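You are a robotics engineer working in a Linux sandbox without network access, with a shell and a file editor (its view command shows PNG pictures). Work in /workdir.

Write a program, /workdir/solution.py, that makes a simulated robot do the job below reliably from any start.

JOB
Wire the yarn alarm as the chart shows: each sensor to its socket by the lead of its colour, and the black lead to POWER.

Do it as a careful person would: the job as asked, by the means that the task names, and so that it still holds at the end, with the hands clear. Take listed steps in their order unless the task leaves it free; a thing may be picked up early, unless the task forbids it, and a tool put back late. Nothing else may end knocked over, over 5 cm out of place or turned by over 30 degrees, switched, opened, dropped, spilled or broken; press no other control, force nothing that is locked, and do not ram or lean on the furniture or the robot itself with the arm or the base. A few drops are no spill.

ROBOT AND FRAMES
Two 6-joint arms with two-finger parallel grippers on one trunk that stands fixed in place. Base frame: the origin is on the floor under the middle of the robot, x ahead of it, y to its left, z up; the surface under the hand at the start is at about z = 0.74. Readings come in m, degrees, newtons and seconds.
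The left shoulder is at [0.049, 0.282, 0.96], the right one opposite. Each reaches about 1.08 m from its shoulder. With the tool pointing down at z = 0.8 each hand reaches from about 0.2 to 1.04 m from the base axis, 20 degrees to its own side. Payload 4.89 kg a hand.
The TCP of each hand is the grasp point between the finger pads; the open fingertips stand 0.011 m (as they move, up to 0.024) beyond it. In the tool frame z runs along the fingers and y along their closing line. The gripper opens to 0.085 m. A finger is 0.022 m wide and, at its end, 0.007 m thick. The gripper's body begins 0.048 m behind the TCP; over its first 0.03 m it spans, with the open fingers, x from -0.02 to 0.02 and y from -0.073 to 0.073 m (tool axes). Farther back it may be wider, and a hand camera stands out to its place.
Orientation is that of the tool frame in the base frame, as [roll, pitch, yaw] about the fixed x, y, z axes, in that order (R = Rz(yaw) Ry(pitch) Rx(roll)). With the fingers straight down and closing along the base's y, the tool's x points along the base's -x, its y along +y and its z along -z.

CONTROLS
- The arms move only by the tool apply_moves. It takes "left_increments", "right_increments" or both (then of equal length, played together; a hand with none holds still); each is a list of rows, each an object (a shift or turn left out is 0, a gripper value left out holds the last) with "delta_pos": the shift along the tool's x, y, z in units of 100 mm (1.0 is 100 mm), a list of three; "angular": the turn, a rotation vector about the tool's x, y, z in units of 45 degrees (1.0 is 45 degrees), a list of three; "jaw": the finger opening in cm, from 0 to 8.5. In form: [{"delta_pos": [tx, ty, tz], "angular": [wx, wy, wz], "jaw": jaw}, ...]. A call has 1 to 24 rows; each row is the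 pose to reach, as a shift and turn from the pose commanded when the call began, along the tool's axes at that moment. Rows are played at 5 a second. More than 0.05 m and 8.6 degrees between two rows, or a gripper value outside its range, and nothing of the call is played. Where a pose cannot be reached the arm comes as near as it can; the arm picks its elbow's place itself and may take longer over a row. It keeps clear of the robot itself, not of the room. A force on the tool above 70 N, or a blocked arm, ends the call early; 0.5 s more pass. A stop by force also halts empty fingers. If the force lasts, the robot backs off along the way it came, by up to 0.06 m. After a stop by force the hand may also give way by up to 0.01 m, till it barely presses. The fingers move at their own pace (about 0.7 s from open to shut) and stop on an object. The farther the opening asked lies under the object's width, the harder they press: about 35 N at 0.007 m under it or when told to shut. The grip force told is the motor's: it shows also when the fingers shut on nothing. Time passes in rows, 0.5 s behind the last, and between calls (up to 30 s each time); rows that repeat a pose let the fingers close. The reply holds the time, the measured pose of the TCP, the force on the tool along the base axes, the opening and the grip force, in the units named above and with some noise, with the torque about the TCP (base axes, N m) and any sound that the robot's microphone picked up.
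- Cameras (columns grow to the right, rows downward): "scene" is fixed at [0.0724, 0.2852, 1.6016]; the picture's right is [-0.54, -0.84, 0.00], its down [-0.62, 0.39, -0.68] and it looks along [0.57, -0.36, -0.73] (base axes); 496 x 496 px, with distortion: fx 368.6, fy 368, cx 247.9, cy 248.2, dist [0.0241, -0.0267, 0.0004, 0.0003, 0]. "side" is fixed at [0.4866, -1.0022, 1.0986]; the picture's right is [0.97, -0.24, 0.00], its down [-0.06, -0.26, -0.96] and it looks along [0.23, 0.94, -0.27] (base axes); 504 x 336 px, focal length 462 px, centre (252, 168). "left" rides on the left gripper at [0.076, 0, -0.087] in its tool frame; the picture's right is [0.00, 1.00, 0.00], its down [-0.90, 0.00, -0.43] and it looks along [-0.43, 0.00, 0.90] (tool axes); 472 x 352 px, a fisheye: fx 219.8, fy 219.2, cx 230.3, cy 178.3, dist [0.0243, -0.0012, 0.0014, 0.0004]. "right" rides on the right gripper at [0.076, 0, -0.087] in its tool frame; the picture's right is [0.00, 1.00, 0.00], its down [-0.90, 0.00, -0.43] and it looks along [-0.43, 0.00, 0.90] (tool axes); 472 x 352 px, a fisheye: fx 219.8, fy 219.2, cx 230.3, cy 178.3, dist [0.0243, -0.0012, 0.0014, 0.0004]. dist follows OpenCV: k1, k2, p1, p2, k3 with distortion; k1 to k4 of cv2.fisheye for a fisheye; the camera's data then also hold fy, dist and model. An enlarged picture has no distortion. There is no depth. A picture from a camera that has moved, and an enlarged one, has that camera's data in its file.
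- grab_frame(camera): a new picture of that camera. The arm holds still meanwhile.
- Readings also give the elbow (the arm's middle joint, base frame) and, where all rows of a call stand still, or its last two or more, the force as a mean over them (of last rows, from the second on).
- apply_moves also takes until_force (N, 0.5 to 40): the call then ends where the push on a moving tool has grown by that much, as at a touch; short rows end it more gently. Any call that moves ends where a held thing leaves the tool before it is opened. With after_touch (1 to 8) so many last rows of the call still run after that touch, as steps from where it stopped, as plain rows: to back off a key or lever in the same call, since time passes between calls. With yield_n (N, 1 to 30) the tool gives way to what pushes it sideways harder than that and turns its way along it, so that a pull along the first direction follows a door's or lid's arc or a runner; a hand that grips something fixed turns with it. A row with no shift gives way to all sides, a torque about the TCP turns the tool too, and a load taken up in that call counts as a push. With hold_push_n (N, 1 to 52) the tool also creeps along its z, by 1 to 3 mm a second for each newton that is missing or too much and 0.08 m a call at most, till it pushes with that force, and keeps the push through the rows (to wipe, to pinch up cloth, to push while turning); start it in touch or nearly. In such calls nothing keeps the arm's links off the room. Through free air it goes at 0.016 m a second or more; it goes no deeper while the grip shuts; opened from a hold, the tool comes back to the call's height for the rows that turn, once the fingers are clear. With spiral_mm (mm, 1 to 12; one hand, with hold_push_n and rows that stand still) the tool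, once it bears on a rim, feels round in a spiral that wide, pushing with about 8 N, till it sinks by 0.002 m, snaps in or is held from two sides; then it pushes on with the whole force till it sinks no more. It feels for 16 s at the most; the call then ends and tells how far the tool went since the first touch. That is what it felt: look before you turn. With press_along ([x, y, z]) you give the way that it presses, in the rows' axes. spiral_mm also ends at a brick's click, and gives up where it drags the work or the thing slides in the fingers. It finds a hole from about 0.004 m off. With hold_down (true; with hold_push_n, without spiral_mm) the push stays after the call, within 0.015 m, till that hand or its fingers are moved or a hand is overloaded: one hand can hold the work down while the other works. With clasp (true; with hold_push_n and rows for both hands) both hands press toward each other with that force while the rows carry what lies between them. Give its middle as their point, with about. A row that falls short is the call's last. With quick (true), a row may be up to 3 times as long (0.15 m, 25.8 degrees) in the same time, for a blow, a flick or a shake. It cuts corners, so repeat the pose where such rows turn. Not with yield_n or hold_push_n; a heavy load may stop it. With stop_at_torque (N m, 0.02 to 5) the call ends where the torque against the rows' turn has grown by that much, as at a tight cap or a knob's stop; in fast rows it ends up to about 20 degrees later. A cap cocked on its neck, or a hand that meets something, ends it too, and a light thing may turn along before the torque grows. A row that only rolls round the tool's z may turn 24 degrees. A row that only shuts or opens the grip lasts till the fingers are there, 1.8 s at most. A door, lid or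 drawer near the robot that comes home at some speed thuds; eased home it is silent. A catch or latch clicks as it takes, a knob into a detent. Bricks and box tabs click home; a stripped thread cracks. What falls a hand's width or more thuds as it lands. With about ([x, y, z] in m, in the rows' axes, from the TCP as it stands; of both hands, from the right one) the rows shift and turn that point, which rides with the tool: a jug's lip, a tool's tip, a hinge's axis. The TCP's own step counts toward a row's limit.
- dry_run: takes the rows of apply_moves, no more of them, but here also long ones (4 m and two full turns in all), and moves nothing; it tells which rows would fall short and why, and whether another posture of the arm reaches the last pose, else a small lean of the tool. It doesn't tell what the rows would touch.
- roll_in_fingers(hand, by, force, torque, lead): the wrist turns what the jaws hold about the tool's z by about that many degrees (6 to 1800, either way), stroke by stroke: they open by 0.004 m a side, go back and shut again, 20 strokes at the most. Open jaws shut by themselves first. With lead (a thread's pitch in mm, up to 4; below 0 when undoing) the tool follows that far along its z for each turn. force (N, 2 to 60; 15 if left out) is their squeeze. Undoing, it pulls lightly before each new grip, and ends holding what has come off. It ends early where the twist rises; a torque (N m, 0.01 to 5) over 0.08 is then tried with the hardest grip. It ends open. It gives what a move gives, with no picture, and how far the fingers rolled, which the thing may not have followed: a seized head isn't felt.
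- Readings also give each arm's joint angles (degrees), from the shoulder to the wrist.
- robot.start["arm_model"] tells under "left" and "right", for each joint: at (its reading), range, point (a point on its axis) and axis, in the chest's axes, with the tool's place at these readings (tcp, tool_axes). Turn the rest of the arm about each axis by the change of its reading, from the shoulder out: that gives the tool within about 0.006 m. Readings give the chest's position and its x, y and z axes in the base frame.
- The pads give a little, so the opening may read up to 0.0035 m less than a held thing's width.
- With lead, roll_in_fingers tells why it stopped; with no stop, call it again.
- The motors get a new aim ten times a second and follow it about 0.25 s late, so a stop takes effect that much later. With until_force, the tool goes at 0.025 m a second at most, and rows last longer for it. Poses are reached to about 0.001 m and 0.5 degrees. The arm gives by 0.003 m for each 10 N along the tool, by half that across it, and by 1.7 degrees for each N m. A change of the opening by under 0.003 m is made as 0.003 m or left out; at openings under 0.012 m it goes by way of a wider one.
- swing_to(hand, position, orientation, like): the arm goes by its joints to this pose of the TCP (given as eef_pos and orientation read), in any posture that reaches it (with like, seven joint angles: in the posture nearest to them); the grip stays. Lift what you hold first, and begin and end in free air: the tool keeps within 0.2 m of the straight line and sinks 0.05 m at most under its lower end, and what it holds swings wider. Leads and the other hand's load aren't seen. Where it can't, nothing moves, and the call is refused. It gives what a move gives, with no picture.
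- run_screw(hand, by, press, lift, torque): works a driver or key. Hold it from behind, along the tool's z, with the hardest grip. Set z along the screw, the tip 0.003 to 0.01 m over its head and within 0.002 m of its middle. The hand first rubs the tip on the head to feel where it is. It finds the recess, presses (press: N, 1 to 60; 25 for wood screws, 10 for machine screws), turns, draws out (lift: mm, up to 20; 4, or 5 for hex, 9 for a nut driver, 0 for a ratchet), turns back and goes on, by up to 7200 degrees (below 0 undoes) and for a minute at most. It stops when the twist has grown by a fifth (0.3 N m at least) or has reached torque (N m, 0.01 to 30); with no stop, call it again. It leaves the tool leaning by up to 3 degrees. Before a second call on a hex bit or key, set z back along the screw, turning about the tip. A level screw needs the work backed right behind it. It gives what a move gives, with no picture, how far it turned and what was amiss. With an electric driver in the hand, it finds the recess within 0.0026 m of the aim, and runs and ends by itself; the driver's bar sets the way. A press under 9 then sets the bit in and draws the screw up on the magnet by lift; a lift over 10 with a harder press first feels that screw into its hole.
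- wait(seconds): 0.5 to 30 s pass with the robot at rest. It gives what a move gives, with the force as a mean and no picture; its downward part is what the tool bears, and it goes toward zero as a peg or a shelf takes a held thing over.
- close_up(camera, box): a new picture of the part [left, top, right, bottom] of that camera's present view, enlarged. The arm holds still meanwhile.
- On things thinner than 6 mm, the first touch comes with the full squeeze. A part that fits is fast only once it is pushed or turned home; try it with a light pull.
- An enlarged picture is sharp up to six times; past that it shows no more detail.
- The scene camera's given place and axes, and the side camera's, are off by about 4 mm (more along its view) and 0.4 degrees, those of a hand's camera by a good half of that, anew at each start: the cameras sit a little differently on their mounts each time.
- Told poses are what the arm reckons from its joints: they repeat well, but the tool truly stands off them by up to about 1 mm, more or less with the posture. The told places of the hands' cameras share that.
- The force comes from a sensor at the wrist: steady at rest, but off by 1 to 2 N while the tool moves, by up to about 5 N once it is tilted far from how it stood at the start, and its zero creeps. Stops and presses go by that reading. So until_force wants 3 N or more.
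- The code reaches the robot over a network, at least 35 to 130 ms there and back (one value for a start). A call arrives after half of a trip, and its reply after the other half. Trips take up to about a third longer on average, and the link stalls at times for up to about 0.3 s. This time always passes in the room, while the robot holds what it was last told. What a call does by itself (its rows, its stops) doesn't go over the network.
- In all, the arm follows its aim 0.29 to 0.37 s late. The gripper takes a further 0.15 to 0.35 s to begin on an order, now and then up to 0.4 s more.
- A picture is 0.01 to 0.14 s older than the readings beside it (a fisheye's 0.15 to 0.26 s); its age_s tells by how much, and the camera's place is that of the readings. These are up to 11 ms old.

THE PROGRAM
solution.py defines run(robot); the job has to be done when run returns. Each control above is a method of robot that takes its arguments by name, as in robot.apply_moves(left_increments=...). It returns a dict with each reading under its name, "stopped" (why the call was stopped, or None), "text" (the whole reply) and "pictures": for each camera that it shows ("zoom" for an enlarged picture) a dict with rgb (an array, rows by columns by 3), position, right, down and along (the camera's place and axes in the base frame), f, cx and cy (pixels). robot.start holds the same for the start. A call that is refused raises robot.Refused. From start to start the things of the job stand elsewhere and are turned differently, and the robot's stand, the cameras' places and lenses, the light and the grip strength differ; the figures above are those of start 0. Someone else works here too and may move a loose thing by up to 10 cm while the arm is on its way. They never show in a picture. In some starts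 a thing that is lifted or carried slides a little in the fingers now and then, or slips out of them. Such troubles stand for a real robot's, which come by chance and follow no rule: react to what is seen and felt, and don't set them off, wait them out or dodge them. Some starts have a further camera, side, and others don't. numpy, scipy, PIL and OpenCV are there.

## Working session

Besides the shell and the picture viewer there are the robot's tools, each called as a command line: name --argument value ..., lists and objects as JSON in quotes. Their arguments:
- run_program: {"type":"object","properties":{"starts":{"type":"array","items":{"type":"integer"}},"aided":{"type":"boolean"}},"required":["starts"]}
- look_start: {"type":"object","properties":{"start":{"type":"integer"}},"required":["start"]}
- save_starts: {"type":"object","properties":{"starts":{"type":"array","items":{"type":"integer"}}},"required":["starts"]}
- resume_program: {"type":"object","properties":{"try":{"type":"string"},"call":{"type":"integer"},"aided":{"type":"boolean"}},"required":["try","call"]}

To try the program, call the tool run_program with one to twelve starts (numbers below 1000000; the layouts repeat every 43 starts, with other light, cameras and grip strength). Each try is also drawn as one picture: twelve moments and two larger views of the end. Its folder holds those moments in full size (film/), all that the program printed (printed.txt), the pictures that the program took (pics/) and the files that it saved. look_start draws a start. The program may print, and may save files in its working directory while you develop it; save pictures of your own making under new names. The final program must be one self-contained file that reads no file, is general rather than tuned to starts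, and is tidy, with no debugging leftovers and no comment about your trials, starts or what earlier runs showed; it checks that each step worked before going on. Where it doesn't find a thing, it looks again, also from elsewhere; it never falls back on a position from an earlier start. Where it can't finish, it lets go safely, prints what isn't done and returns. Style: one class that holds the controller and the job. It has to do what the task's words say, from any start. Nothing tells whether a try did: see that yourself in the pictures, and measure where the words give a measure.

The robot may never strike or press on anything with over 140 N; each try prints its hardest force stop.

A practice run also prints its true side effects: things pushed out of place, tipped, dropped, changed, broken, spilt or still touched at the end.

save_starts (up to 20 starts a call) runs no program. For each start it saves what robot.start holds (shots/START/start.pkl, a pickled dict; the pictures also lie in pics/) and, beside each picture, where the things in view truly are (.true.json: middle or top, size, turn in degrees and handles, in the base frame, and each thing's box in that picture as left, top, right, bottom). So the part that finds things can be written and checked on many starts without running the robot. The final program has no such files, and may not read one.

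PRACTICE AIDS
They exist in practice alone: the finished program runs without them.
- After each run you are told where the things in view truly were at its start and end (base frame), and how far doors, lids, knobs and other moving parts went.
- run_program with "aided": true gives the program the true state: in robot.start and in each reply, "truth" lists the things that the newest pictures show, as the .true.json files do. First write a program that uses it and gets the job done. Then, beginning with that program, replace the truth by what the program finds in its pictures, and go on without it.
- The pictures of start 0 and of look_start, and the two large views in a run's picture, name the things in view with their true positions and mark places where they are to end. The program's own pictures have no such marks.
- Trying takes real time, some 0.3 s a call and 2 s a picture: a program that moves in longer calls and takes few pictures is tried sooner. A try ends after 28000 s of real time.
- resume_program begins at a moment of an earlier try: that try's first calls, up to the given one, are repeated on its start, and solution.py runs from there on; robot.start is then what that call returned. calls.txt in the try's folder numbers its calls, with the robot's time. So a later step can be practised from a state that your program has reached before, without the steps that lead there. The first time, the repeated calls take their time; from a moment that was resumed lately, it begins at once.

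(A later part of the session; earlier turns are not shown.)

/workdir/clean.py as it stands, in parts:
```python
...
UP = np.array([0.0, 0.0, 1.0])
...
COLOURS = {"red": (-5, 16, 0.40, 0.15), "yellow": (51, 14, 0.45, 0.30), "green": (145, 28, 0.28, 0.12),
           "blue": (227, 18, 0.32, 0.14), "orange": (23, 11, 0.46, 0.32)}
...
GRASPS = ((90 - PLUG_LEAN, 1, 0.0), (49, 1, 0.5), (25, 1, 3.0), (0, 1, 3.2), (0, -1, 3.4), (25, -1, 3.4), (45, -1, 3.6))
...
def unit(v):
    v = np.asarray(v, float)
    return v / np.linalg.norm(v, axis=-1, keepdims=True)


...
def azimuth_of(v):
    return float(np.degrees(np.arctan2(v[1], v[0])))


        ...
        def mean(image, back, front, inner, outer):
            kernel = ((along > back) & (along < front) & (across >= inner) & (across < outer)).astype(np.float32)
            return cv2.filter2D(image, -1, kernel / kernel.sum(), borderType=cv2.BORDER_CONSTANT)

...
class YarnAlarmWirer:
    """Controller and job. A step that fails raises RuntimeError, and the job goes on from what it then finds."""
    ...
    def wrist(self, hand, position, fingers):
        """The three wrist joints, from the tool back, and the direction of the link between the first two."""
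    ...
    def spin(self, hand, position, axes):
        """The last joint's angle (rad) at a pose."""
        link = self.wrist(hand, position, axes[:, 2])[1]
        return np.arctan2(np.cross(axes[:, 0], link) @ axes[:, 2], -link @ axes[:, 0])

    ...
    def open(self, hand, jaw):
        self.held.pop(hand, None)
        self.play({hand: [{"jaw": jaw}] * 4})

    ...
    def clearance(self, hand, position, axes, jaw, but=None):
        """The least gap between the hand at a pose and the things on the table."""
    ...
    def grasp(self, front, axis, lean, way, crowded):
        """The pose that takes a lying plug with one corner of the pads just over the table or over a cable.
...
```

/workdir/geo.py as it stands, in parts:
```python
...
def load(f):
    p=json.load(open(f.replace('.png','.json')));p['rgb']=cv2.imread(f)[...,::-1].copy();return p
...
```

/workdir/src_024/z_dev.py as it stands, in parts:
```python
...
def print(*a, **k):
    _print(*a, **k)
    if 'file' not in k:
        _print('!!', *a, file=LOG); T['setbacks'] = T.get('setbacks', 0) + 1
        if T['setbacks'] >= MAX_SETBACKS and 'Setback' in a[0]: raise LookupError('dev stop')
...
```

run_program --starts '[73,76,77,78,79,80]'

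```text
start 73: the program ran to its end; ended at 3035 s after 2136 calls; force stops 0; side effects: none; picture: runs/025_start73/film.png
truly, at the start (base frame, m): red lead middle [0.754, -0.256, 0.743]; red plug middle [0.729, -0.149, 0.746], turned 176.0 degrees; red plug middle [0.777, -0.149, 0.746], turned 21.0 degrees; yellow lead middle [1.032, 0.36, 0.743]; yellow plug middle [0.952, 0.284, 0.746], turned 133.0 degrees; yellow plug middle [0.992, 0.257, 0.746], turned 139.0 degrees; blue lead middle [0.731, 0.457, 0.743]; blue plug middle [0.721, 0.348, 0.746], turned 179.0 degrees; blue plug middle [0.768, 0.354, 0.746], turned 15.0 degrees; green lead middle [0.843, 0.506, 0.743]; green plug middle [0.845, 0.396, 0.746], turned 18.0 degrees; green plug middle [0.891, 0.408, 0.746], turned 174.0 degrees; orange lead middle [0.831, -0.314, 0.743]; orange plug middle [0.825, -0.205, 0.746], turned 164.0 degrees; orange plug middle [0.872, -0.212, 0.746], turned 151.0 degrees; power lead middle [0.925, -0.248, 0.742]
truly, at the end (base frame, m): red lead middle [0.809, 0.255, 0.817]; red plug middle [0.891, 0.236, 0.801], turned 145.0 degrees; red plug middle [0.779, 0.166, 0.791], turned -3.0 degrees; yellow lead middle [1.032, 0.36, 0.743]; yellow plug middle [0.952, 0.284, 0.746], turned 133.0 degrees; yellow plug middle [0.992, 0.257, 0.746], turned 139.0 degrees; blue lead middle [0.826, 0.127, 0.851]; blue plug middle [0.779, 0.078, 0.791], turned 54.0 degrees; blue plug middle [0.891, 0.1, 0.801], turned 167.0 degrees; green lead middle [0.849, 0.024, 0.796]; green plug middle [0.891, 0.032, 0.801], turned 166.0 degrees; green plug middle [0.779, 0.034, 0.791], turned 52.0 degrees; orange lead middle [0.83, 0.027, 0.874]; orange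 plug middle [0.891, -0.036, 0.801], turned 25.0 degrees; orange plug middle [0.779, 0.122, 0.791], turned 130.0 degrees; power lead middle [0.871, -0.123, 0.78]
Setback: the plug has left the right hand.
Setback: a hand does not reach its place.
Setback: a hand does not reach its place.
Setback: the fingers did not shut on a plug.
Setback: the fingers did not shut on a plug.
Setback: the yellow plug is no longer where it was seen.
Setback: the fingers did not shut on a plug.
Setback: the fingers did not shut on a plug.
Setback: the fingers did not shut on a plug.
Setback: the yellow plug is no longer where it was seen.
Setback: the plug has left the right hand.
Setback: the plug has left the right hand.
Setback: the plug has left the right hand.
Setback: the black plug is no longer where it was seen.
Setback: the black plug is no longer where it was seen.
Setback: the black plug is no longer where it was seen.
Setback: the yellow plug is no longer where it was seen.
Setback: the yellow plug is no longer where it was seen.
Setback: the fingers did not shut on a plug.
Setback: the yellow plug is no longer where it was seen.
Setback: the fingers did not shut on a plug.
Setback: the fingers did not shut on a plug.
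Setback: no yellow plug was found within reach.
Setback: no yellow plug was found within reach.
Setback: the yellow plug is no longer where it was seen.
Setback: the yellow plug is no longer where it was seen.
Setback: the yellow plug is no longer where it was seen.
Setback: the fingers did not shut on a plug.
Setback: the fingers did not shut on a plug.
Setback: the fingers did not shut on a plug.
Setback: the fingers did not shut on a plug.
Setback: the fingers did not shut on a plug.
Not done: yellow plug in its sensor, yellow plug in its socket.
seated 9

start 76: the program ran to its end; ended at 1474 s after 895 calls; force stops 0; side effects: none; picture: runs/025_start76/film.png
truly, at the start (base frame, m): red lead middle [0.624, -0.385, 0.743]; red plug middle [0.614, -0.276, 0.746], turned 167.0 degrees; red plug middle [0.662, -0.282, 0.746], turned 15.0 degrees; yellow lead middle [0.884, 0.297, 0.743]; yellow plug middle [0.843, 0.199, 0.746], turned 146.0 degrees; yellow plug middle [0.887, 0.184, 0.746], turned 151.0 degrees; blue lead middle [0.619, 0.364, 0.743]; blue plug middle [0.622, 0.254, 0.746], turned -173.0 degrees; blue plug middle [0.669, 0.266, 0.746], turned 22.0 degrees; green lead middle [0.803, 0.293, 0.743]; green plug middle [0.723, 0.218, 0.746], turned -22.0 degrees; green plug middle [0.763, 0.191, 0.746], turned 133.0 degrees; orange lead middle [0.756, -0.416, 0.743]; orange plug middle [0.718, -0.313, 0.746], turned -179.0 degrees; orange plug middle [0.766, -0.307, 0.746], turned 168.0 degrees; power lead middle [0.847, -0.399, 0.742]
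truly, at the end (base frame, m): red lead middle [0.744, 0.068, 0.8]; red plug middle [0.791, 0.086, 0.801], turned 22.0 degrees; red plug middle [0.679, 0.016, 0.791], turned 119.0 degrees; yellow lead middle [0.746, 0.073, 0.808]; yellow plug middle [0.679, 0.06, 0.791], turned 166.0 degrees; yellow plug middle [0.791, 0.018, 0.801], turned 83.0 degrees; blue lead middle [0.738, -0.009, 0.863]; blue plug middle [0.679, -0.072, 0.791], turned 166.0 degrees; blue plug middle [0.791, -0.05, 0.801], turned 44.0 degrees; green lead middle [0.733, -0.096, 0.859]; green plug middle [0.679, -0.116, 0.791], turned 70.0 degrees; green plug middle [0.791, -0.118, 0.801], turned 167.0 degrees; orange lead middle [0.738, -0.117, 0.879]; orange plug middle [0.791, -0.186, 0.801], turned 32.0 degrees; orange plug middle [0.679, -0.028, 0.791], turned 139.0 degrees; power lead middle [0.771, -0.272, 0.781]
Setback: the plug has left the right hand.
Setback: the plug has left the right hand.
Setback: the yellow plug does not go home in its socket.
Setback: the plug has left the right hand.
Setback: the plug has left the right hand.
Setback: the plug has left the right hand.
All leads are plugged in.
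seated 11

start 77: the program ran to its end; ended at 1481 s after 872 calls; force stops 0; side effects: none; picture: runs/025_start77/film.png
truly, at the start (base frame, m): red lead middle [0.661, -0.424, 0.743]; red plug middle [0.624, -0.321, 0.746], turned -178.0 degrees; red plug middle [0.671, -0.315, 0.746], turned 30.0 degrees; yellow lead middle [0.823, 0.296, 0.743]; yellow plug middle [0.801, 0.189, 0.746], turned 168.0 degrees; yellow plug middle [0.849, 0.19, 0.746], turned 174.0 degrees; blue lead middle [0.635, 0.298, 0.743]; blue plug middle [0.63, 0.189, 0.746], turned -178.0 degrees; blue plug middle [0.677, 0.197, 0.746], turned 18.0 degrees; green lead middle [0.754, 0.31, 0.743]; green plug middle [0.719, 0.206, 0.746], turned -2.0 degrees; green plug middle [0.767, 0.201, 0.746], turned 157.0 degrees; orange lead middle [0.838, -0.355, 0.743]; orange plug middle [0.831, -0.246, 0.746], turned 164.0 degrees; orange plug middle [0.878, -0.254, 0.746], turned 151.0 degrees; power lead middle [0.866, -0.426, 0.743]
truly, at the end (base frame, m): red lead middle [0.744, 0.065, 0.801]; red plug middle [0.791, 0.086, 0.801], turned 22.0 degrees; red plug middle [0.679, 0.016, 0.791], turned 104.0 degrees; yellow lead middle [0.745, 0.074, 0.808]; yellow plug middle [0.679, 0.06, 0.791], turned 173.0 degrees; yellow plug middle [0.791, 0.018, 0.801], turned 90.0 degrees; blue lead middle [0.737, -0.009, 0.863]; blue plug middle [0.679, -0.072, 0.791], turned 164.0 degrees; blue plug middle [0.791, -0.05, 0.801], turned 45.0 degrees; green lead middle [0.75, -0.126, 0.796]; green plug middle [0.791, -0.118, 0.801], turned 172.0 degrees; green plug middle [0.679, -0.116, 0.791], turned 39.0 degrees; orange lead middle [0.731, -0.121, 0.875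]; orange plug middle [0.791, -0.186, 0.801], turned 32.0 degrees; orange plug middle [0.679, -0.028, 0.791], turned 130.0 degrees; power lead middle [0.77, -0.274, 0.782]
Setback: the plug has left the right hand.
Setback: the plug has left the right hand.
Setback: the plug has left the right hand.
Setback: the plug has left the right hand.
Setback: the plug has left the right hand.
All leads are plugged in.
seated 11

start 78: the program ran to its end; ended at 1998 s after 1303 calls; force stops 0; side effects: none; picture: runs/025_start78/film.png
truly, at the start (base frame, m): red lead middle [0.65, -0.297, 0.743]; red plug middle [0.614, -0.193, 0.746], turned -179.0 degrees; red plug middle [0.662, -0.188, 0.746], turned 29.0 degrees; yellow lead middle [0.892, 0.355, 0.743]; yellow plug middle [0.817, 0.275, 0.746], turned 137.0 degrees; yellow plug middle [0.858, 0.251, 0.746], turned 142.0 degrees; blue lead middle [0.661, 0.419, 0.744]; blue plug middle [0.618, 0.308, 0.746], turned 167.0 degrees; blue plug middle [0.67, 0.319, 0.746], turned -11.0 degrees; green lead middle [0.721, 0.451, 0.743]; green plug middle [0.719, 0.352, 0.747], turned -1.0 degrees; green plug middle [0.762, 0.34, 0.746], turned -175.0 degrees; orange lead middle [0.771, -0.315, 0.743]; orange plug middle [0.714, -0.221, 0.746], turned -168.0 degrees; orange plug middle [0.76, -0.206, 0.746], turned 179.0 degrees; power lead middle [0.842, -0.302, 0.742]
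truly, at the end (base frame, m): red lead middle [0.744, 0.166, 0.796]; red plug middle [0.679, 0.116, 0.791], turned -71.0 degrees; red plug middle [0.791, 0.186, 0.801], turned -148.0 degrees; yellow lead middle [0.708, 0.101, 0.817]; yellow plug middle [0.679, 0.16, 0.791], turned 161.0 degrees; yellow plug middle [0.791, 0.118, 0.801], turned 92.0 degrees; blue lead middle [0.74, 0.088, 0.868]; blue plug middle [0.679, 0.028, 0.791], turned 162.0 degrees; blue plug middle [0.791, 0.05, 0.801], turned 41.0 degrees; green lead middle [0.735, 0.022, 0.855]; green plug middle [0.679, -0.016, 0.791], turned 74.0 degrees; green plug middle [0.791, -0.018, 0.801], turned 177.0 degrees; orange lead middle [0.742, -0.011, 0.878]; orange plug middle [0.791, -0.086, 0.801], turned 38.0 degrees; orange plug middle [0.679, 0.072, 0.791], turned 137.0 degrees; power lead middle [0.77, -0.176, 0.779]
Setback: the plug has left the right hand.
Setback: the plug has left the left hand.
Setback: the plug has left the right hand.
Setback: the plug has left the right hand.
Setback: the plug has left the right hand.
Setback: the black plug is no longer where it was seen.
Setback: the black plug is no longer where it was seen.
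Setback: the black plug is no longer where it was seen.
Setback: the black plug does not find its socket.
Setback: the black plug does not go home in its socket.
All leads are plugged in.
seated 11

start 79: the program ran to its end; ended at 5776 s after 3903 calls; force stops 0; side effects: none; picture: runs/025_start79/film.png
truly, at the start (base frame, m): red lead middle [0.766, -0.439, 0.743]; red plug middle [0.729, -0.344, 0.746], turned -161.0 degrees; red plug middle [0.774, -0.326, 0.746], turned 29.0 degrees; yellow lead middle [0.916, 0.26, 0.743]; yellow plug middle [0.903, 0.151, 0.746], turned 173.0 degrees; yellow plug middle [0.951, 0.156, 0.746], turned 179.0 degrees; blue lead middle [0.788, 0.312, 0.743]; blue plug middle [0.738, 0.216, 0.746], turned 0.0 degrees; blue plug middle [0.775, 0.205, 0.746], turned -10.0 degrees; green lead middle [0.786, 0.24, 0.743]; green plug middle [0.754, 0.133, 0.746], turned 176.0 degrees; green plug middle [0.802, 0.133, 0.746], turned 173.0 degrees; orange lead middle [0.817, -0.51, 0.743]; orange plug middle [0.815, -0.401, 0.746], turned 161.0 degrees; orange plug middle [0.862, -0.41, 0.746], turned 148.0 degrees; power lead middle [0.955, -0.46, 0.742]
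truly, at the end (base frame, m): red lead middle [0.819, 0.043, 0.813]; red plug middle [0.779, -0.034, 0.791], turned -3.0 degrees; red plug middle [0.891, 0.036, 0.801], turned -139.0 degrees; yellow lead middle [0.836, -0.064, 0.824]; yellow plug middle [0.779, 0.01, 0.791], turned -94.0 degrees; yellow plug middle [0.891, -0.032, 0.801], turned 44.0 degrees; blue lead middle [0.844, -0.168, 0.837]; blue plug middle [0.779, -0.122, 0.791], turned -106.0 degrees; blue plug middle [0.891, -0.1, 0.801], turned -146.0 degrees; green lead middle [0.845, -0.144, 0.803]; green plug middle [0.891, -0.168, 0.801], turned 163.0 degrees; green plug middle [0.779, -0.166, 0.791], turned -32.0 degrees; orange lead middle [0.884, -0.134, 0.828]; orange plug middle [0.891, -0.236, 0.801], turned 66.0 degrees; orange plug middle [0.779, -0.078, 0.791], turned 179.0 degrees; power lead middle [0.89, -0.424, 0.743]
Setback: the plug has left the right hand.
Setback: the fingers did not shut on a plug.
Setback: the fingers did not shut on a plug.
Setback: the plug has left the right hand.
Setback: the other yellow plug does not hang free.
Setback: the other yellow plug does not hang free.
Setback: the other yellow plug does not hang free.
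Setback: the plug has left the right hand.
Setback: the plug has left the right hand.
Setback: the plug has left the left hand.
Setback: the other orange plug does not hang free.
Setback: the other orange plug does not hang free.
Setback: the other orange plug does not hang free.
Setback: the orange plug has shifted in the fingers.
Setback: the other orange plug does not hang straight.
Setback: the plug has left the right hand.
Setback: the black plug is no longer where it was seen.
Setback: the black plug is no longer where it was seen.
Setback: the black plug is no longer where it was seen.
Setback: the black plug is no longer where it was seen.
Not done: black plug in its socket.
seated 10

start 80: the program ran to its end; ended at 3205 s after 2270 calls; force stops 0; side effects: none; picture: runs/025_start80/film.png
truly, at the start (base frame, m): red lead middle [0.716, -0.324, 0.743]; red plug middle [0.724, -0.215, 0.746], turned 158.0 degrees; red plug middle [0.77, -0.229, 0.746], turned 6.0 degrees; yellow lead middle [0.987, 0.372, 0.743]; yellow plug middle [0.95, 0.275, 0.746], turned 162.0 degrees; yellow plug middle [0.995, 0.258, 0.746], turned 161.0 degrees; blue lead middle [0.744, 0.319, 0.743]; blue plug middle [0.738, 0.21, 0.746], turned -178.0 degrees; blue plug middle [0.786, 0.218, 0.746], turned 17.0 degrees; green lead middle [0.896, 0.381, 0.743]; green plug middle [0.842, 0.286, 0.746], turned -17.0 degrees; green plug middle [0.886, 0.273, 0.746], turned 108.0 degrees; orange lead middle [0.874, -0.396, 0.743]; orange plug middle [0.839, -0.292, 0.746], turned -180.0 degrees; orange plug middle [0.886, -0.287, 0.746], turned 167.0 degrees; power lead middle [0.974, -0.379, 0.742]
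truly, at the end (base frame, m): red lead middle [0.826, 0.119, 0.802]; red plug middle [0.892, 0.136, 0.801], turned 25.0 degrees; red plug middle [0.779, 0.066, 0.791], turned -176.0 degrees; yellow lead middle [0.987, 0.372, 0.743]; yellow plug middle [0.95, 0.275, 0.746], turned 162.0 degrees; yellow plug middle [0.995, 0.258, 0.746], turned 161.0 degrees; blue lead middle [0.862, -0.048, 0.835]; blue plug middle [0.891, 0.0, 0.801], turned 168.0 degrees; blue plug middle [0.779, -0.022, 0.791], turned 42.0 degrees; green lead middle [0.832, -0.037, 0.815]; green plug middle [0.779, -0.066, 0.791], turned 71.0 degrees; green plug middle [0.891, -0.068, 0.801], turned 168.0 degrees; orange lead middle [0.83, -0.073, 0.87]; orange plug middle [0.891, -0.136, 0.801], turned 29.0 degrees; orange plug middle [0.779, 0.022, 0.791], turned 139.0 degrees; power lead middle [0.87, -0.224, 0.783]
Setback: the plug has left the right hand.
Setback: the fingers did not shut on a plug.
Setback: the yellow plug is no longer where it was seen.
Setback: the fingers did not shut on a plug.
Setback: the fingers did not shut on a plug.
Setback: the yellow plug is no longer where it was seen.
Setback: the fingers did not shut on a plug.
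Setback: the fingers did not shut on a plug.
Setback: the fingers did not shut on a plug.
Setback: the plug has left the right hand.
Setback: the plug has left the right hand.
Setback: the plug has left the right hand.
Setback: the black plug is no longer where it was seen.
Setback: the black plug is no longer where it was seen.
Setback: the black plug is no longer where it was seen.
Setback: the black plug is no longer where it was seen.
Setback: the black plug is no longer where it was seen.
Setback: the fingers did not shut on a plug.
Setback: the fingers did not shut on a plug.
Setback: the fingers did not shut on a plug.
Setback: the fingers did not shut on a plug.
Setback: the fingers did not shut on a plug.
Setback: the fingers did not shut on a plug.
Setback: no yellow plug was found within reach.
Setback: no yellow plug was found within reach.
Setback: the fingers did not shut on a plug.
Setback: the fingers did not shut on a plug.
Setback: the yellow plug is no longer where it was seen.
Setback: the fingers did not shut on a plug.
Setback: the fingers did not shut on a plug.
Setback: the fingers did not shut on a plug.
Setback: the fingers did not shut on a plug.
Setback: the fingers did not shut on a plug.
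Not done: yellow plug in its sensor, yellow plug in its socket.
seated 9
```

```bash
cd /workdir; for s in 73 80; do grep origin runs/025_start$s/log.txt | cut -c1-40,150-230; sed -n '/pick_up yellow/,/pick_up green/p' runs/025_start$s/log.txt | cut -c1-230 | sed 's/np.False_/F/g; s/np.True_/T/' | head -24; done
```

```text
   origin [0.7785 0.1002 0.7406] -0.1299-2. , -3.2,  4.1])} chart [ 0.3106 -0.1157 -0.0006] 14.08533545300947 {'red': 2, 
#162 t=297 pick_up yellow
      fit 1 moved [0.3 1.4 0.1] turn 3.7 shown 1.00 [0.9459 0.2754 0.747 ] [-0.555  -0.8319 -0.0008]
      fit 1 moved [-0.6  0.3  0.1] turn 3.7 shown 1.00 [0.9856 0.2487 0.7471] [-0.5556 -0.8315 -0.0006]
   plugs [([0.167, 0.175, 0.006], -124, False), ([0.207, 0.149, 0.006], -124, False)] -> None
      fit 1 moved [ 0.5  0.4 -0.1] turn 3.6 shown 1.00 [0.9457 0.2757 0.7469] [-0.5527 -0.8334 -0.007 ]
      fit 1 moved [ 1.1  0.8 -0. ] turn 3.5 shown 1.00 [0.9853 0.2491 0.7469] [-0.5519 -0.8339 -0.0053]
   plugs [([0.167, 0.176, 0.006], -124, False), ([0.207, 0.149, 0.006], -123, False)] -> None
   plugs [] -> None
   plugs [] -> None
      fit 1 moved [-0.2  1.5  0. ] turn 3.0 shown 1.00 [0.9462 0.2752 0.747 ] [-0.5444 -0.8388 -0.0068]
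      fit 1 moved [0.3 1.9 0.1] turn 3.7 shown 1.00 [0.9857 0.2485 0.7471] [-0.5549 -0.8319 -0.0012]
      fit 1 moved [2.5 7.4 0.1] turn 4.9 shown 1.00 [0.9264 0.2616 0.7871] [-0.5586 -0.828   0.0486]
      fit 1 moved [-4.4 -1.4 -0.8] turn 28.1 shown 0.96 [0.8694 0.1432 0.7962] [ 0.0116 -0.9998 -0.0159]
      fit 1 moved [-1.3  1.9  0.5] turn 19.5 shown 1.00 [0.869  0.191  0.7975] [0.0011 1.     0.0005]
   plugs [([0.168, 0.175, 0.006], -123, True), ([0.207, 0.148, 0.006], -124, False), ([0.148, 0.161, 0.047], -124, True), ([0.091, 0.043, 0.056], -89, True), ([0.09, 0.091, 0.057], 90, True)] -> ('right', array([0.09 , 0.091, 0.05
   SHORT #198 right [ -2.1 -25.1   4.3]
   SHORT #199 right [ -3.2 -13.8  22.8]
   SHORT #200 right [ -3.7 -10.   16.6]
   SHORT #201 right [-3.3 -8.2 12.3]
!! Setback: a hand does not reach its place.
   SHORT #204 right [ -2.1  -0.8 -77.7]
   SHORT #205 right [ -3.3  -0.6 -64.9]
   SHORT #206 right [ -3.7  -2.1 -54.2]
!! Setback: a hand does not reach its place.
   origin [ 0.7788 -0.0014  0.7401] -0.08,  1.6,  4.7,  3.2])} chart [ 0.2459 -0.0159 -0.0001] -5.697639485497047 {'red':
#155 t=295 pick_up yellow
      fit 1 moved [1.1 1.8 0.1] turn 0.9 shown 1.00 [0.9478 0.2636 0.7466] [-0.1582 -0.9874  0.0003]
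      fit 1 moved [2.5 1.3 0.1] turn 6.7 shown 1.00 [0.9942 0.2465 0.7466] [-0.0569 -0.9984  0.0015]
   plugs [([0.169, 0.265, 0.007], -99, False), ([0.215, 0.248, 0.006], -93, False)] -> None
      fit 1 moved [0.2 1.4 0.1] turn 0.9 shown 1.00 [0.9477 0.2637 0.7466] [-0.1593 -0.9872  0.0043]
      fit 1 moved [3.  0.9 0.1] turn 6.5 shown 1.00 [0.9941 0.2467 0.7466] [-0.0601 -0.9982  0.0036]
   plugs [([0.169, 0.265, 0.007], -99, False), ([0.215, 0.248, 0.007], -93, False)] -> None
   plugs [] -> None
      fit 1 moved [0.9 1.  0. ] turn 0.7 shown 1.00 [0.9479 0.2636 0.7465] [-0.1613 -0.9869 -0.0003]
      fit 1 moved [-0.1  2.  -0.1] turn 3.3 shown 1.00 [0.9942 0.2463 0.7464] [-0.0573 -0.9984 -0.0039]
   plugs [([0.169, 0.265, 0.006], -99, False), ([0.215, 0.248, 0.006], -93, False)] -> None
      fit 1 moved [1.2 1.5 0.1] turn 1.1 shown 1.00 [0.9481 0.2636 0.7466] [-0.1563 -0.9877 -0.0061]
      fit 1 moved [2.5 0.8 0.1] turn 6.8 shown 1.00 [0.9943 0.2464 0.7466] [-0.0558 -0.9984 -0.0015]
      fit 1 moved [-2.6 -0.5  0.1] turn 28.5 shown 0.79 [0.869  0.0441 0.7965] [ 0.0032 -1.     -0.0004]
      fit 1 moved [-4.   2.2 -0.1] turn 28.1 shown 0.75 [0.8691 0.0919 0.7964] [ 0.0118  0.9999 -0.005 ]
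   plugs [([0.169, 0.265, 0.006], -99, False), ([0.215, 0.248, 0.007], -93, False), ([0.09, 0.046, 0.056], -90, True)] -> ('left', array([0.09 , 0.046, 0.056]), (55.0, 1, True))
      fit 2 moved [ 3.1 -0.6 -4.8] turn 6.0 shown 0.86 [0.8721 0.0435 0.7918] [-0.0113 -0.9945 -0.104 ]
   #196 left 4 | stopped in row 9 (left hand): F | None [0.8732, 0.0747, 0.8189] F [0.8, 0.6, 2.1] 0.024
!! Setback: the fingers did not shut on a plug.
#204 t=366 pick_up yellow
      fit 1 moved [0.8 0.8 0.2] turn 1.0 shown 1.00 [0.9476 0.2635 0.7466] [-0.156  -0.9877  0.0012]
      fit 1 moved [3.7 0.2 0.1] turn 6.7 shown 1.00 [0.994  0.2463 0.7466] [-0.0575 -0.9983  0.0021]
   plugs [([0.169, 0.265, 0.007], -99, False), ([0.215, 0.248, 0.007], -93, False)] -> None
      fit 1 moved [1.1 0.8 0.1] turn 1.1 shown 1.00 [0.9477 0.2639 0.7466] [-0.1559 -0.9878  0.0038]
```

```bash
cd /workdir && ls shots/30 shots/30/pics; python3 - <<'EOF'
import json
j=json.load(open('/workdir/shots/30/pics/000_scene.true.json')) if __import__('os').path.exists('/workdir/shots/30/pics/000_scene.true.json') else None
print(str(j)[:1500])
EOF
grep -A8 "pick_up yellow" runs/020_start30/log.txt | grep -v " fit " | cut -c1-220 | head; cat > t_far.py <<'EOF'
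import pickle, numpy as np
from clean import *
def stretch(w,h,p,R):
    a=w.arms[h]; return np.linalg.norm(w.wrist(h,p,R[:,2])[0][2]-a['base'])/a['length']
for run,plugs in (('025_start73',[([0.9459,0.2754,0.747],[-0.555,-0.8319,0]),([0.9856,0.2487,0.7471],[-0.5556,-0.8315,0])]),('025_start80',[([0.9478,0.2636,0.7466],[-0.1582,-0.9874,0]),([0.9942,0.2465,0.7466],[-0.0569,-0.9984,0])])):
    st=pickle.load(open(f'runs/{run}/state.pkl','rb')); w=YarnAlarmWirer.__new__(YarnAlarmWirer); w.__dict__.update(st); w.seated={k for k in w.seated if k[0]=='red'}
    for f,a in plugs:
        print(run,f)
        for lean,way,c in GRASPS:
            p,R=w.grasp(np.array(f),np.array(a),lean,way,False); h='left'
            print('  ',lean,way,[round(float(stretch(w,h,p+UP*u,R)),3) for u in (0,.1)],round(np.degrees(w.spin(h,p,R))),[round(1000*w.clearance(h,p+UP*u,R,j)) for u,j in ((0,2.4),(.02,2.4),(.05,4),(.1,7),(.16,7))])
EOF
python3 t_far.py
```

```text
shots/30:
pics
start.pkl

shots/30/pics:
000_left.json
000_left.png
000_left.true.json
000_right.json
000_right.png
000_right.true.json
000_scene.json
000_scene.png
000_scene.true.json
000_side.json
000_side.png
000_side.true.json
{'time_s': 0.0, 'things': [{'name': 'red lead', 'centre': [0.754, -0.256, 0.743], 'corners': [[0.738, -0.324, 0.742], [0.775, -0.321, 0.742], [0.777, -0.172, 0.746], [0.729, -0.172, 0.746]], 'top_z': 0.746, 'box': [214, 327, 250, 394]}, {'name': 'red plug', 'centre': [0.729, -0.149, 0.746], 'size': [0.013, 0.013, 0.05], 'yaw': 176.0, 'tilt': 90, 'foot_top_z': [0.74, 0.753], 'box': [224, 311, 232, 328]}, {'name': 'red plug', 'centre': [0.777, -0.149, 0.746], 'size': [0.013, 0.013, 0.05], 'yaw': 21.0, 'tilt': 90, 'foot_top_z': [0.74, 0.753], 'box': [246, 313, 253, 330]}, {'name': 'yellow lead', 'centre': [1.032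, 0.36, 0.743], 'corners': [[1.005, 0.277, 0.746], [1.083, 0.402, 0.742], [1.047, 0.424, 0.742], [0.965, 0.303, 0.746]], 'top_z': 0.746, 'box': [330, 203, 366, 225]}, {'name': 'yellow plug', 'centre': [0.952, 0.284, 0.746], 'size': [0.013, 0.013, 0.05], 'yaw': 133.0, 'tilt': 90, 'foot_top_z': [0.74, 0.753], 'box': [320, 219, 331, 227]}, {'name': 'yellow plug', 'centre': [0.992, 0.257, 0.746], 'size': [0.013, 0.013, 0.05], 'yaw': 139.0, 'tilt': 90, 'foot_top_z': [0.74, 0.753], 'box': [335, 224, 344, 232]}, {'name': 'blue lead', 'centre': [0.731, 0.457, 0.743], 'corners': [[0.718, 0.371, 0.746], [0.766, 0.376, 0.746], [0.738, 0.524, 0.742], [0.702, 0.515, 0.742]], 'top_z': 0.746, 'box': [249, 184, 267, 204]}, {'name': 'blue plug', 'centre': [0.721, 0.348, 0.746], 'size': [0.013, 0.013, 0.05], 'yaw': 179.0, 'tilt': 90, 'foot_top_z': [0.74, 0.753], 'box': [249, 204, 253, 212]
#30 t=58 pick_up yellow
   plugs [([0.167, 0.176, 0.006], -124, False), ([0.206, 0.149, 0.007], -124, False)] -> ('left', array([0.167, 0.176, 0.006]), (25, -1, np.False_))
   #44 left 4 |  | None [0.9503, 0.2817, 0.7672] F [-0.5, -0.1, 0.8] 0.0244
   #47 grip left [-16.5   0.   16. ] ang -114.6 POOR 0.0128 est-true(tool) [-0.4 -0.2  0.4] tilt 90 est 0.0
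#47 t=85 put_down left yellow
--
#53 t=97 pick_up yellow
   plugs [([0.035, 0.201, 0.006], -114, False), ([0.212, 0.149, 0.006], -66, False)] -> ('left', array([0.035, 0.201, 0.006]), (55.0, 1, np.False_))
   #67 left 4 |  | None [0.8263, 0.3286, 0.765] F [-0.7, 2.3, -2.5] 0.024
   #70 grip left [ 2.9  0.6 36.3] ang 31.1 ok 0.0128 est-true(tool) [ 0.7  0.5 -0.2] tilt 86 est 3.5
025_start73 [0.9459, 0.2754, 0.747]
   55.0 1 [1.144, 1.152] -31 [31, 34, 40, 69, 103]
   49 1 [1.122, 1.132] -35 [30, 32, 39, 67, 103]
   25 1 [1.041, 1.056] -48 [25, 27, 32, 60, 98]
   0 1 [0.972, 0.987] -56 [15, 27, 32, 60, 94]
   0 -1 [0.972, 0.987] 124 [20, 27, 32, 60, 94]
   25 -1 [0.924, 0.933] 120 [-1, 11, 35, 61, 97]
   45 -1 [0.905, 0.904] 121 [-25, -11, 16, 53, 96]
025_start73 [0.9856, 0.2487, 0.7471]
   55.0 1 [1.19, 1.198] -32 [49, 49, 47, 52, 67]
   49 1 [1.169, 1.179] -37 [48, 48, 46, 51, 68]
   25 1 [1.091, 1.105] -50 [44, 44, 40, 50, 74]
   0 1 [1.026, 1.04] -58 [28, 34, 40, 52, 79]
   0 -1 [1.026, 1.04] 122 [28, 34, 40, 52, 79]
   25 -1 [0.98, 0.988] 119 [15, 23, 39, 57, 84]
   45 -1 [0.962, 0.96] 119 [-10, 10, 22, 49, 84]
025_start80 [0.9478, 0.2636, 0.7466]
   55.0 1 [1.014, 1.02] -55 [90, 94, 107, 119, 145]
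   49 1 [1.004, 1.012] -60 [88, 92, 105, 119, 144]
   25 1 [0.978, 0.992] -73 [81, 85, 98, 114, 141]
   0 1 [0.97, 0.985] -82 [54, 66, 88, 112, 138]
   0 -1 [0.97, 0.985] 98 [80, 86, 96, 112, 138]
   25 -1 [0.977, 0.988] 92 [33, 40, 57, 99, 132]
   45 -1 [0.992, 0.997] 85 [-9, 7, 18, 57, 114]
025_start80 [0.9942, 0.2465, 0.7466]
   55.0 1 [1.035, 1.039] -65 [62, 68, 73, 82, 107]
   49 1 [1.029, 1.035] -70 [60, 66, 72, 81, 105]
   25 1 [1.02, 1.033] -81 [55, 60, 66, 75, 100]
   0 1 [1.028, 1.042] -88 [54, 60, 65, 74, 98]
   0 -1 [1.028, 1.042] 92 [54, 60, 65, 74, 98]
   25 -1 [1.05, 1.061] 85 [38, 47, 53, 64, 91]
   45 -1 [1.076, 1.082] 77 [24, 33, 41, 52, 81]
```

```bash
cd /workdir && cat > t_all.py <<'EOF'
import pickle, json, glob, numpy as np
from clean import *
def stretch(w,h,p,R):
    a=w.arms[h]; return np.linalg.norm(w.wrist(h,p,R[:,2])[0][2]-a['base'])/a['length']
st=pickle.load(open('runs/025_start80/state.pkl','rb'))
def layouts():
  for s in range(1,40):
    T={}
    for f in glob.glob(f'shots/{s}/pics/*.true.json'):
        for t in json.load(open(f))['things']: T[t['name'],tuple(t.get('centre',t.get('top',[0])))]=t
    yield s,list(T.values())
if __name__=='__main__':
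  for s,T in layouts():
    if s==1: print(sorted({t['name'] for t in T})); print(pickle.load(open('shots/1/start.pkl','rb'))['arm_model']['left']['range'])
    w=YarnAlarmWirer.__new__(YarnAlarmWirer); w.__dict__.update(st); w.seated=set(); out=[]
    for c in COLOURS:
        P=np.array([t['centre'] for t in T if t['name']==c+' plug']); L=[t['centre'] for t in T if t['name']==c+' lead']
        if len(P)==0 or not L: out.append(c+' ?'); continue
        a=unit((P.mean(0)-L[0])*[1,1,0]); h='left' if P[0][1]>0 else 'right'
        S=np.array([[stretch(w,h,p+UP*.1,R) for p,R in (w.grasp(q+a*.011,a,l,wy,False) for l,wy,_ in GRASPS)] for q in P]).min(0)
        if S[0]>.96: out.append(f'{c} {np.round(P[:,:2],2).tolist()} az {azimuth_of(a):.0f} {S.round(3)}')
    if out: print(s,*out)
EOF
python3 t_all.py
```

```text
['blue lead', 'blue plug', 'green lead', 'green plug', 'orange lead', 'orange plug', 'power lead', 'red lead', 'red plug', 'yellow lead', 'yellow plug']
[[-170.0, 170.0], [-95.0, 112.0], [0.0, 0.0], [2.0, 164.0], [-66.0, 273.0], [-170.0, 170.0], [-175.0, 175.0]]
2 yellow [[0.86, 0.16], [0.9, 0.14]] az -121 [1.022 1.006 0.953 0.912 0.912 0.883 0.871]
5 yellow [[0.91, 0.22], [0.96, 0.2]] az -113 [1.045 1.031 0.986 0.954 0.954 0.933 0.925]
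6 orange [[0.94, -0.2], [0.99, -0.2]] az 95 [0.974 0.971 0.975 0.991 0.991 1.017 1.044]
10 yellow [[0.94, 0.19], [0.98, 0.17]] az -122 [1.118 1.101 1.04  0.99  0.99  0.952 0.933]
14 yellow [[0.86, 0.31], [0.9, 0.29]] az -118 [1.02  1.001 0.932 0.874 0.874 0.83  0.808]
24 yellow [[0.9, 0.34], [0.94, 0.33]] az -106 [1.01  0.995 0.947 0.912 0.912 0.889 0.88 ]
26 yellow [[0.92, 0.21], [0.97, 0.2]] az -107 [1.023 1.012 0.982 0.965 0.965 0.958 0.96 ]
29 yellow [[0.92, 0.23], [0.97, 0.21]] az -114 [1.068 1.053 1.004 0.967 0.967 0.942 0.931]
30 yellow [[0.95, 0.28], [0.99, 0.26]] az -124 [1.152 1.132 1.056 0.987 0.987 0.932 0.903]
35 yellow [[0.82, 0.28], [0.86, 0.25]] az -121 [0.973 0.954 0.885 0.827 0.827 0.784 0.762]
37 yellow [[0.95, 0.28], [1.0, 0.26]] az -98 [1.013 1.006 0.989 0.985 0.985 0.992 1.003]
```

```bash
cd /workdir && for s in 79 78; do echo == $s; sed -n "/INJECT ('black/,\$p" runs/025_start$s/log.txt | grep -v " fit 1" | grep -v "plugs \[\] \|standing" | sed 's/np.False_/F/g; s/np.True_/T/g; s/array//; s/ F \[.*//' | cut -c1-170 | head -34; done; sed -n "/INJECT ('black/,\$p" runs/025_start79/log.txt | grep -c put_down
```

```text
== 79
#1534 INJECT ('black', 'socket') right
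!! Setback: the plug has left the right hand.
#1543 t=2610 pick_up black
   plugs [([-0.108, 0.766, 0.007], 119, False)] -> ('left', ([-0.108,  0.766,  0.007]), (55.0, 1, F))
      fit 2 moved [-2.4 -1.   0. ] turn 4.5 shown 0.00 [0.6687 0.6657 0.7469] [-0.4174  0.9087  0.0035]
!! Setback: the black plug is no longer where it was seen.
#1596 t=2656 pick_up black
   plugs [([-0.108, 0.766, 0.007], 120, False)] -> ('left', ([-0.108,  0.766,  0.007]), (49, 1, F))
      fit 2 moved [-2.8 -2.1 -0. ] turn 12.6 shown 0.00 [0.6685 0.6651 0.7468] [-0.673   0.7396  0.002 ]
!! Setback: the black plug is no longer where it was seen.
#1649 t=2700 pick_up black
   plugs [([-0.002, -0.12, 0.046], 134, True), ([0.118, -0.108, 0.056], 0, True), ([-0.002, -0.12, 0.046], 135, True), ([0.108, -0.095, 0.056], 0, True)] -> ('left', ([ 0
      fit 2 moved [ 1.8 -5.  -0.2] turn 14.4 shown 0.23 [ 0.8892 -0.1991  0.7963] [ 0.9675 -0.2527 -0.0112]
!! Setback: the black plug is no longer where it was seen.
#1727 t=2768 pick_up black
   plugs [([-0.002, -0.119, 0.046], 134, True), ([0.116, -0.108, 0.056], 0, True), ([0.08, 0.155, 0.046], 91, True), ([0.109, -0.095, 0.056], 0, True)] -> ('left', ([ 0.1
      fit 2 moved [ 0.1 -5.2 -0.3] turn 22.5 shown 0.00 [ 0.888  -0.1996  0.7961] [ 0.92   -0.3917 -0.0117]
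!! Setback: the black plug is no longer where it was seen.
#1805 t=2837 pick_up black
   plugs [([-0.002, -0.12, 0.046], 134, True), ([0.116, -0.108, 0.057], 0, True), ([-0.002, -0.119, 0.046], 135, True), ([0.113, -0.095, 0.056], -1, True)] -> ('right', (
      fit 2 moved [ 0.9 -0.5  1.5] turn 0.7 shown 1.00 [ 0.7778 -0.2192  0.788 ] [-0.6985  0.7157 -0.0024]
   #1879 right 4 |  | None [0.7907, -0.2321, 0.8114]
   #1882 grip right [ 5.6 -0.2 28.4] ang 64.8 POOR 0.0129 
#1882 t=2897 put_down right black
   #1885 right 4 |  | None [0.8193, -0.3158, 0.7727]
#1887 t=2907 pick_up black
   plugs [([0.036, -0.201, 0.006], 126, False)] -> ('right', ([ 0.036, -0.201,  0.006]), (25, 1, F))
      fit 2 moved [ 0.5 -0.   0.2] turn 0.4 shown 1.00 [ 0.8163 -0.2996  0.7468] [-0.5858  0.8104  0.0036]
   #1906 right 4 |  | None [0.8275, -0.3144, 0.7677]
   #1909 grip right [ 8.3  1.  27. ] ang 65.1 POOR 0.0129 
#1909 t=2936 put_down right black
   #1912 right 4 |  | None [0.8194, -0.3177, 0.771]
#1914 t=2946 pick_up black
   plugs [([0.034, -0.202, 0.006], 127, False)] -> ('right', ([ 0.034, -0.202,  0.006]), (25, 1, F))
== 78
#674 INJECT ('black', 'socket') right
!! Setback: the plug has left the right hand.
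#683 t=1248 pick_up black
   plugs [([-0.108, 0.766, 0.007], 119, False)] -> ('left', ([-0.108,  0.766,  0.007]), (55.0, 1, F))
      fit 2 moved [-3.  -1.4  0. ] turn 2.1 shown 0.00 [0.5693 0.815  0.7468] [-0.4462  0.8949  0.0033]
!! Setback: the black plug is no longer where it was seen.
#738 t=1297 pick_up black
   plugs [([-0.108, 0.766, 0.007], 119, False)] -> ('left', ([-0.108,  0.766,  0.007]), (49, 1, F))
      fit 2 moved [-3.4 -1.8 -0. ] turn 1.7 shown 0.00 [0.5685 0.8152 0.7468] [-0.4641  0.8858  0.0037]
!! Setback: the black plug is no longer where it was seen.
#793 t=1345 pick_up black
   plugs [([0.05, 0.073, 0.007], -91, False)] -> None
   plugs [([-0.108, 0.766, 0.007], 119, False)] -> ('left', ([-0.108,  0.766,  0.007]), (55.0, 1, F))
      fit 2 moved [-2.2 -1.1 -0. ] turn 1.9 shown 0.00 [0.5699 0.8153 0.7468] [-0.4503  0.8929  0.0032]
!! Setback: the black plug is no longer where it was seen.
#848 t=1393 pick_up black
   plugs [([0.05, 0.076, 0.007], -92, False)] -> None
   plugs [([-0.108, 0.766, 0.007], 119, False)] -> None
   plugs [([0.002, -0.115, 0.046], 136, True), ([0.118, -0.108, 0.057], 0, True), ([0.079, -0.035, 0.056], -179, True)] -> ('right', ([ 0.002, -0.115,  0.046]), (55.0, 1,
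      fit 2 moved [-0.1 -0.5  0.7] turn 0.1 shown 1.00 [ 0.6814 -0.0645  0.7872] [-0.7182  0.6958 -0.0024]
   #924 right 4 |  | None [0.7043, -0.0859, 0.8077]
   #927 grip right [ 1.1 -0.8 36.9] ang 34.8 POOR 0.0129 
#927 t=1456 put_down right black
   #930 right 4 |  | None [0.7204, -0.1798, 0.7693]
#932 t=1467 pick_up black
   plugs [([0.04, -0.198, 0.006], 121, False)] -> ('right', ([ 0.04 , -0.198,  0.006]), (55.0, 1, F))
      fit 2 moved [ 0.1 -0.7  1.9] turn 1.7 shown 1.00 [ 0.7199 -0.1478  0.7484] [-0.4908  0.8711 -0.0149]
   #951 right 4 |  | None [0.7354, -0.1757, 0.7655]
   #954 grip right [ 4.2  0.8 35.9] ang 34.2 ok 0.0129 
#954 t=1498 plug_in_next black
   #959 grip right [ 3.7  1.5 35.2] ang 34.2 ok 0.0129 
#960 t=1508 feel_into right ('black', 'socket') 10.0
   PECKS 16 ('black', 'socket') right [[-1.0, 5.2, 1.0], [-0.5, 0.0, 1.0], [1.9, 0.4, 0.5], [2.0, 0.3, 0.7], [0.4, -0.5, 0.9], [1.8, 1.7, 0.9], [3.6, 0.5, 0.6], [-2.2, -1
!! Setback: the black plug does not find its socket.
72
```

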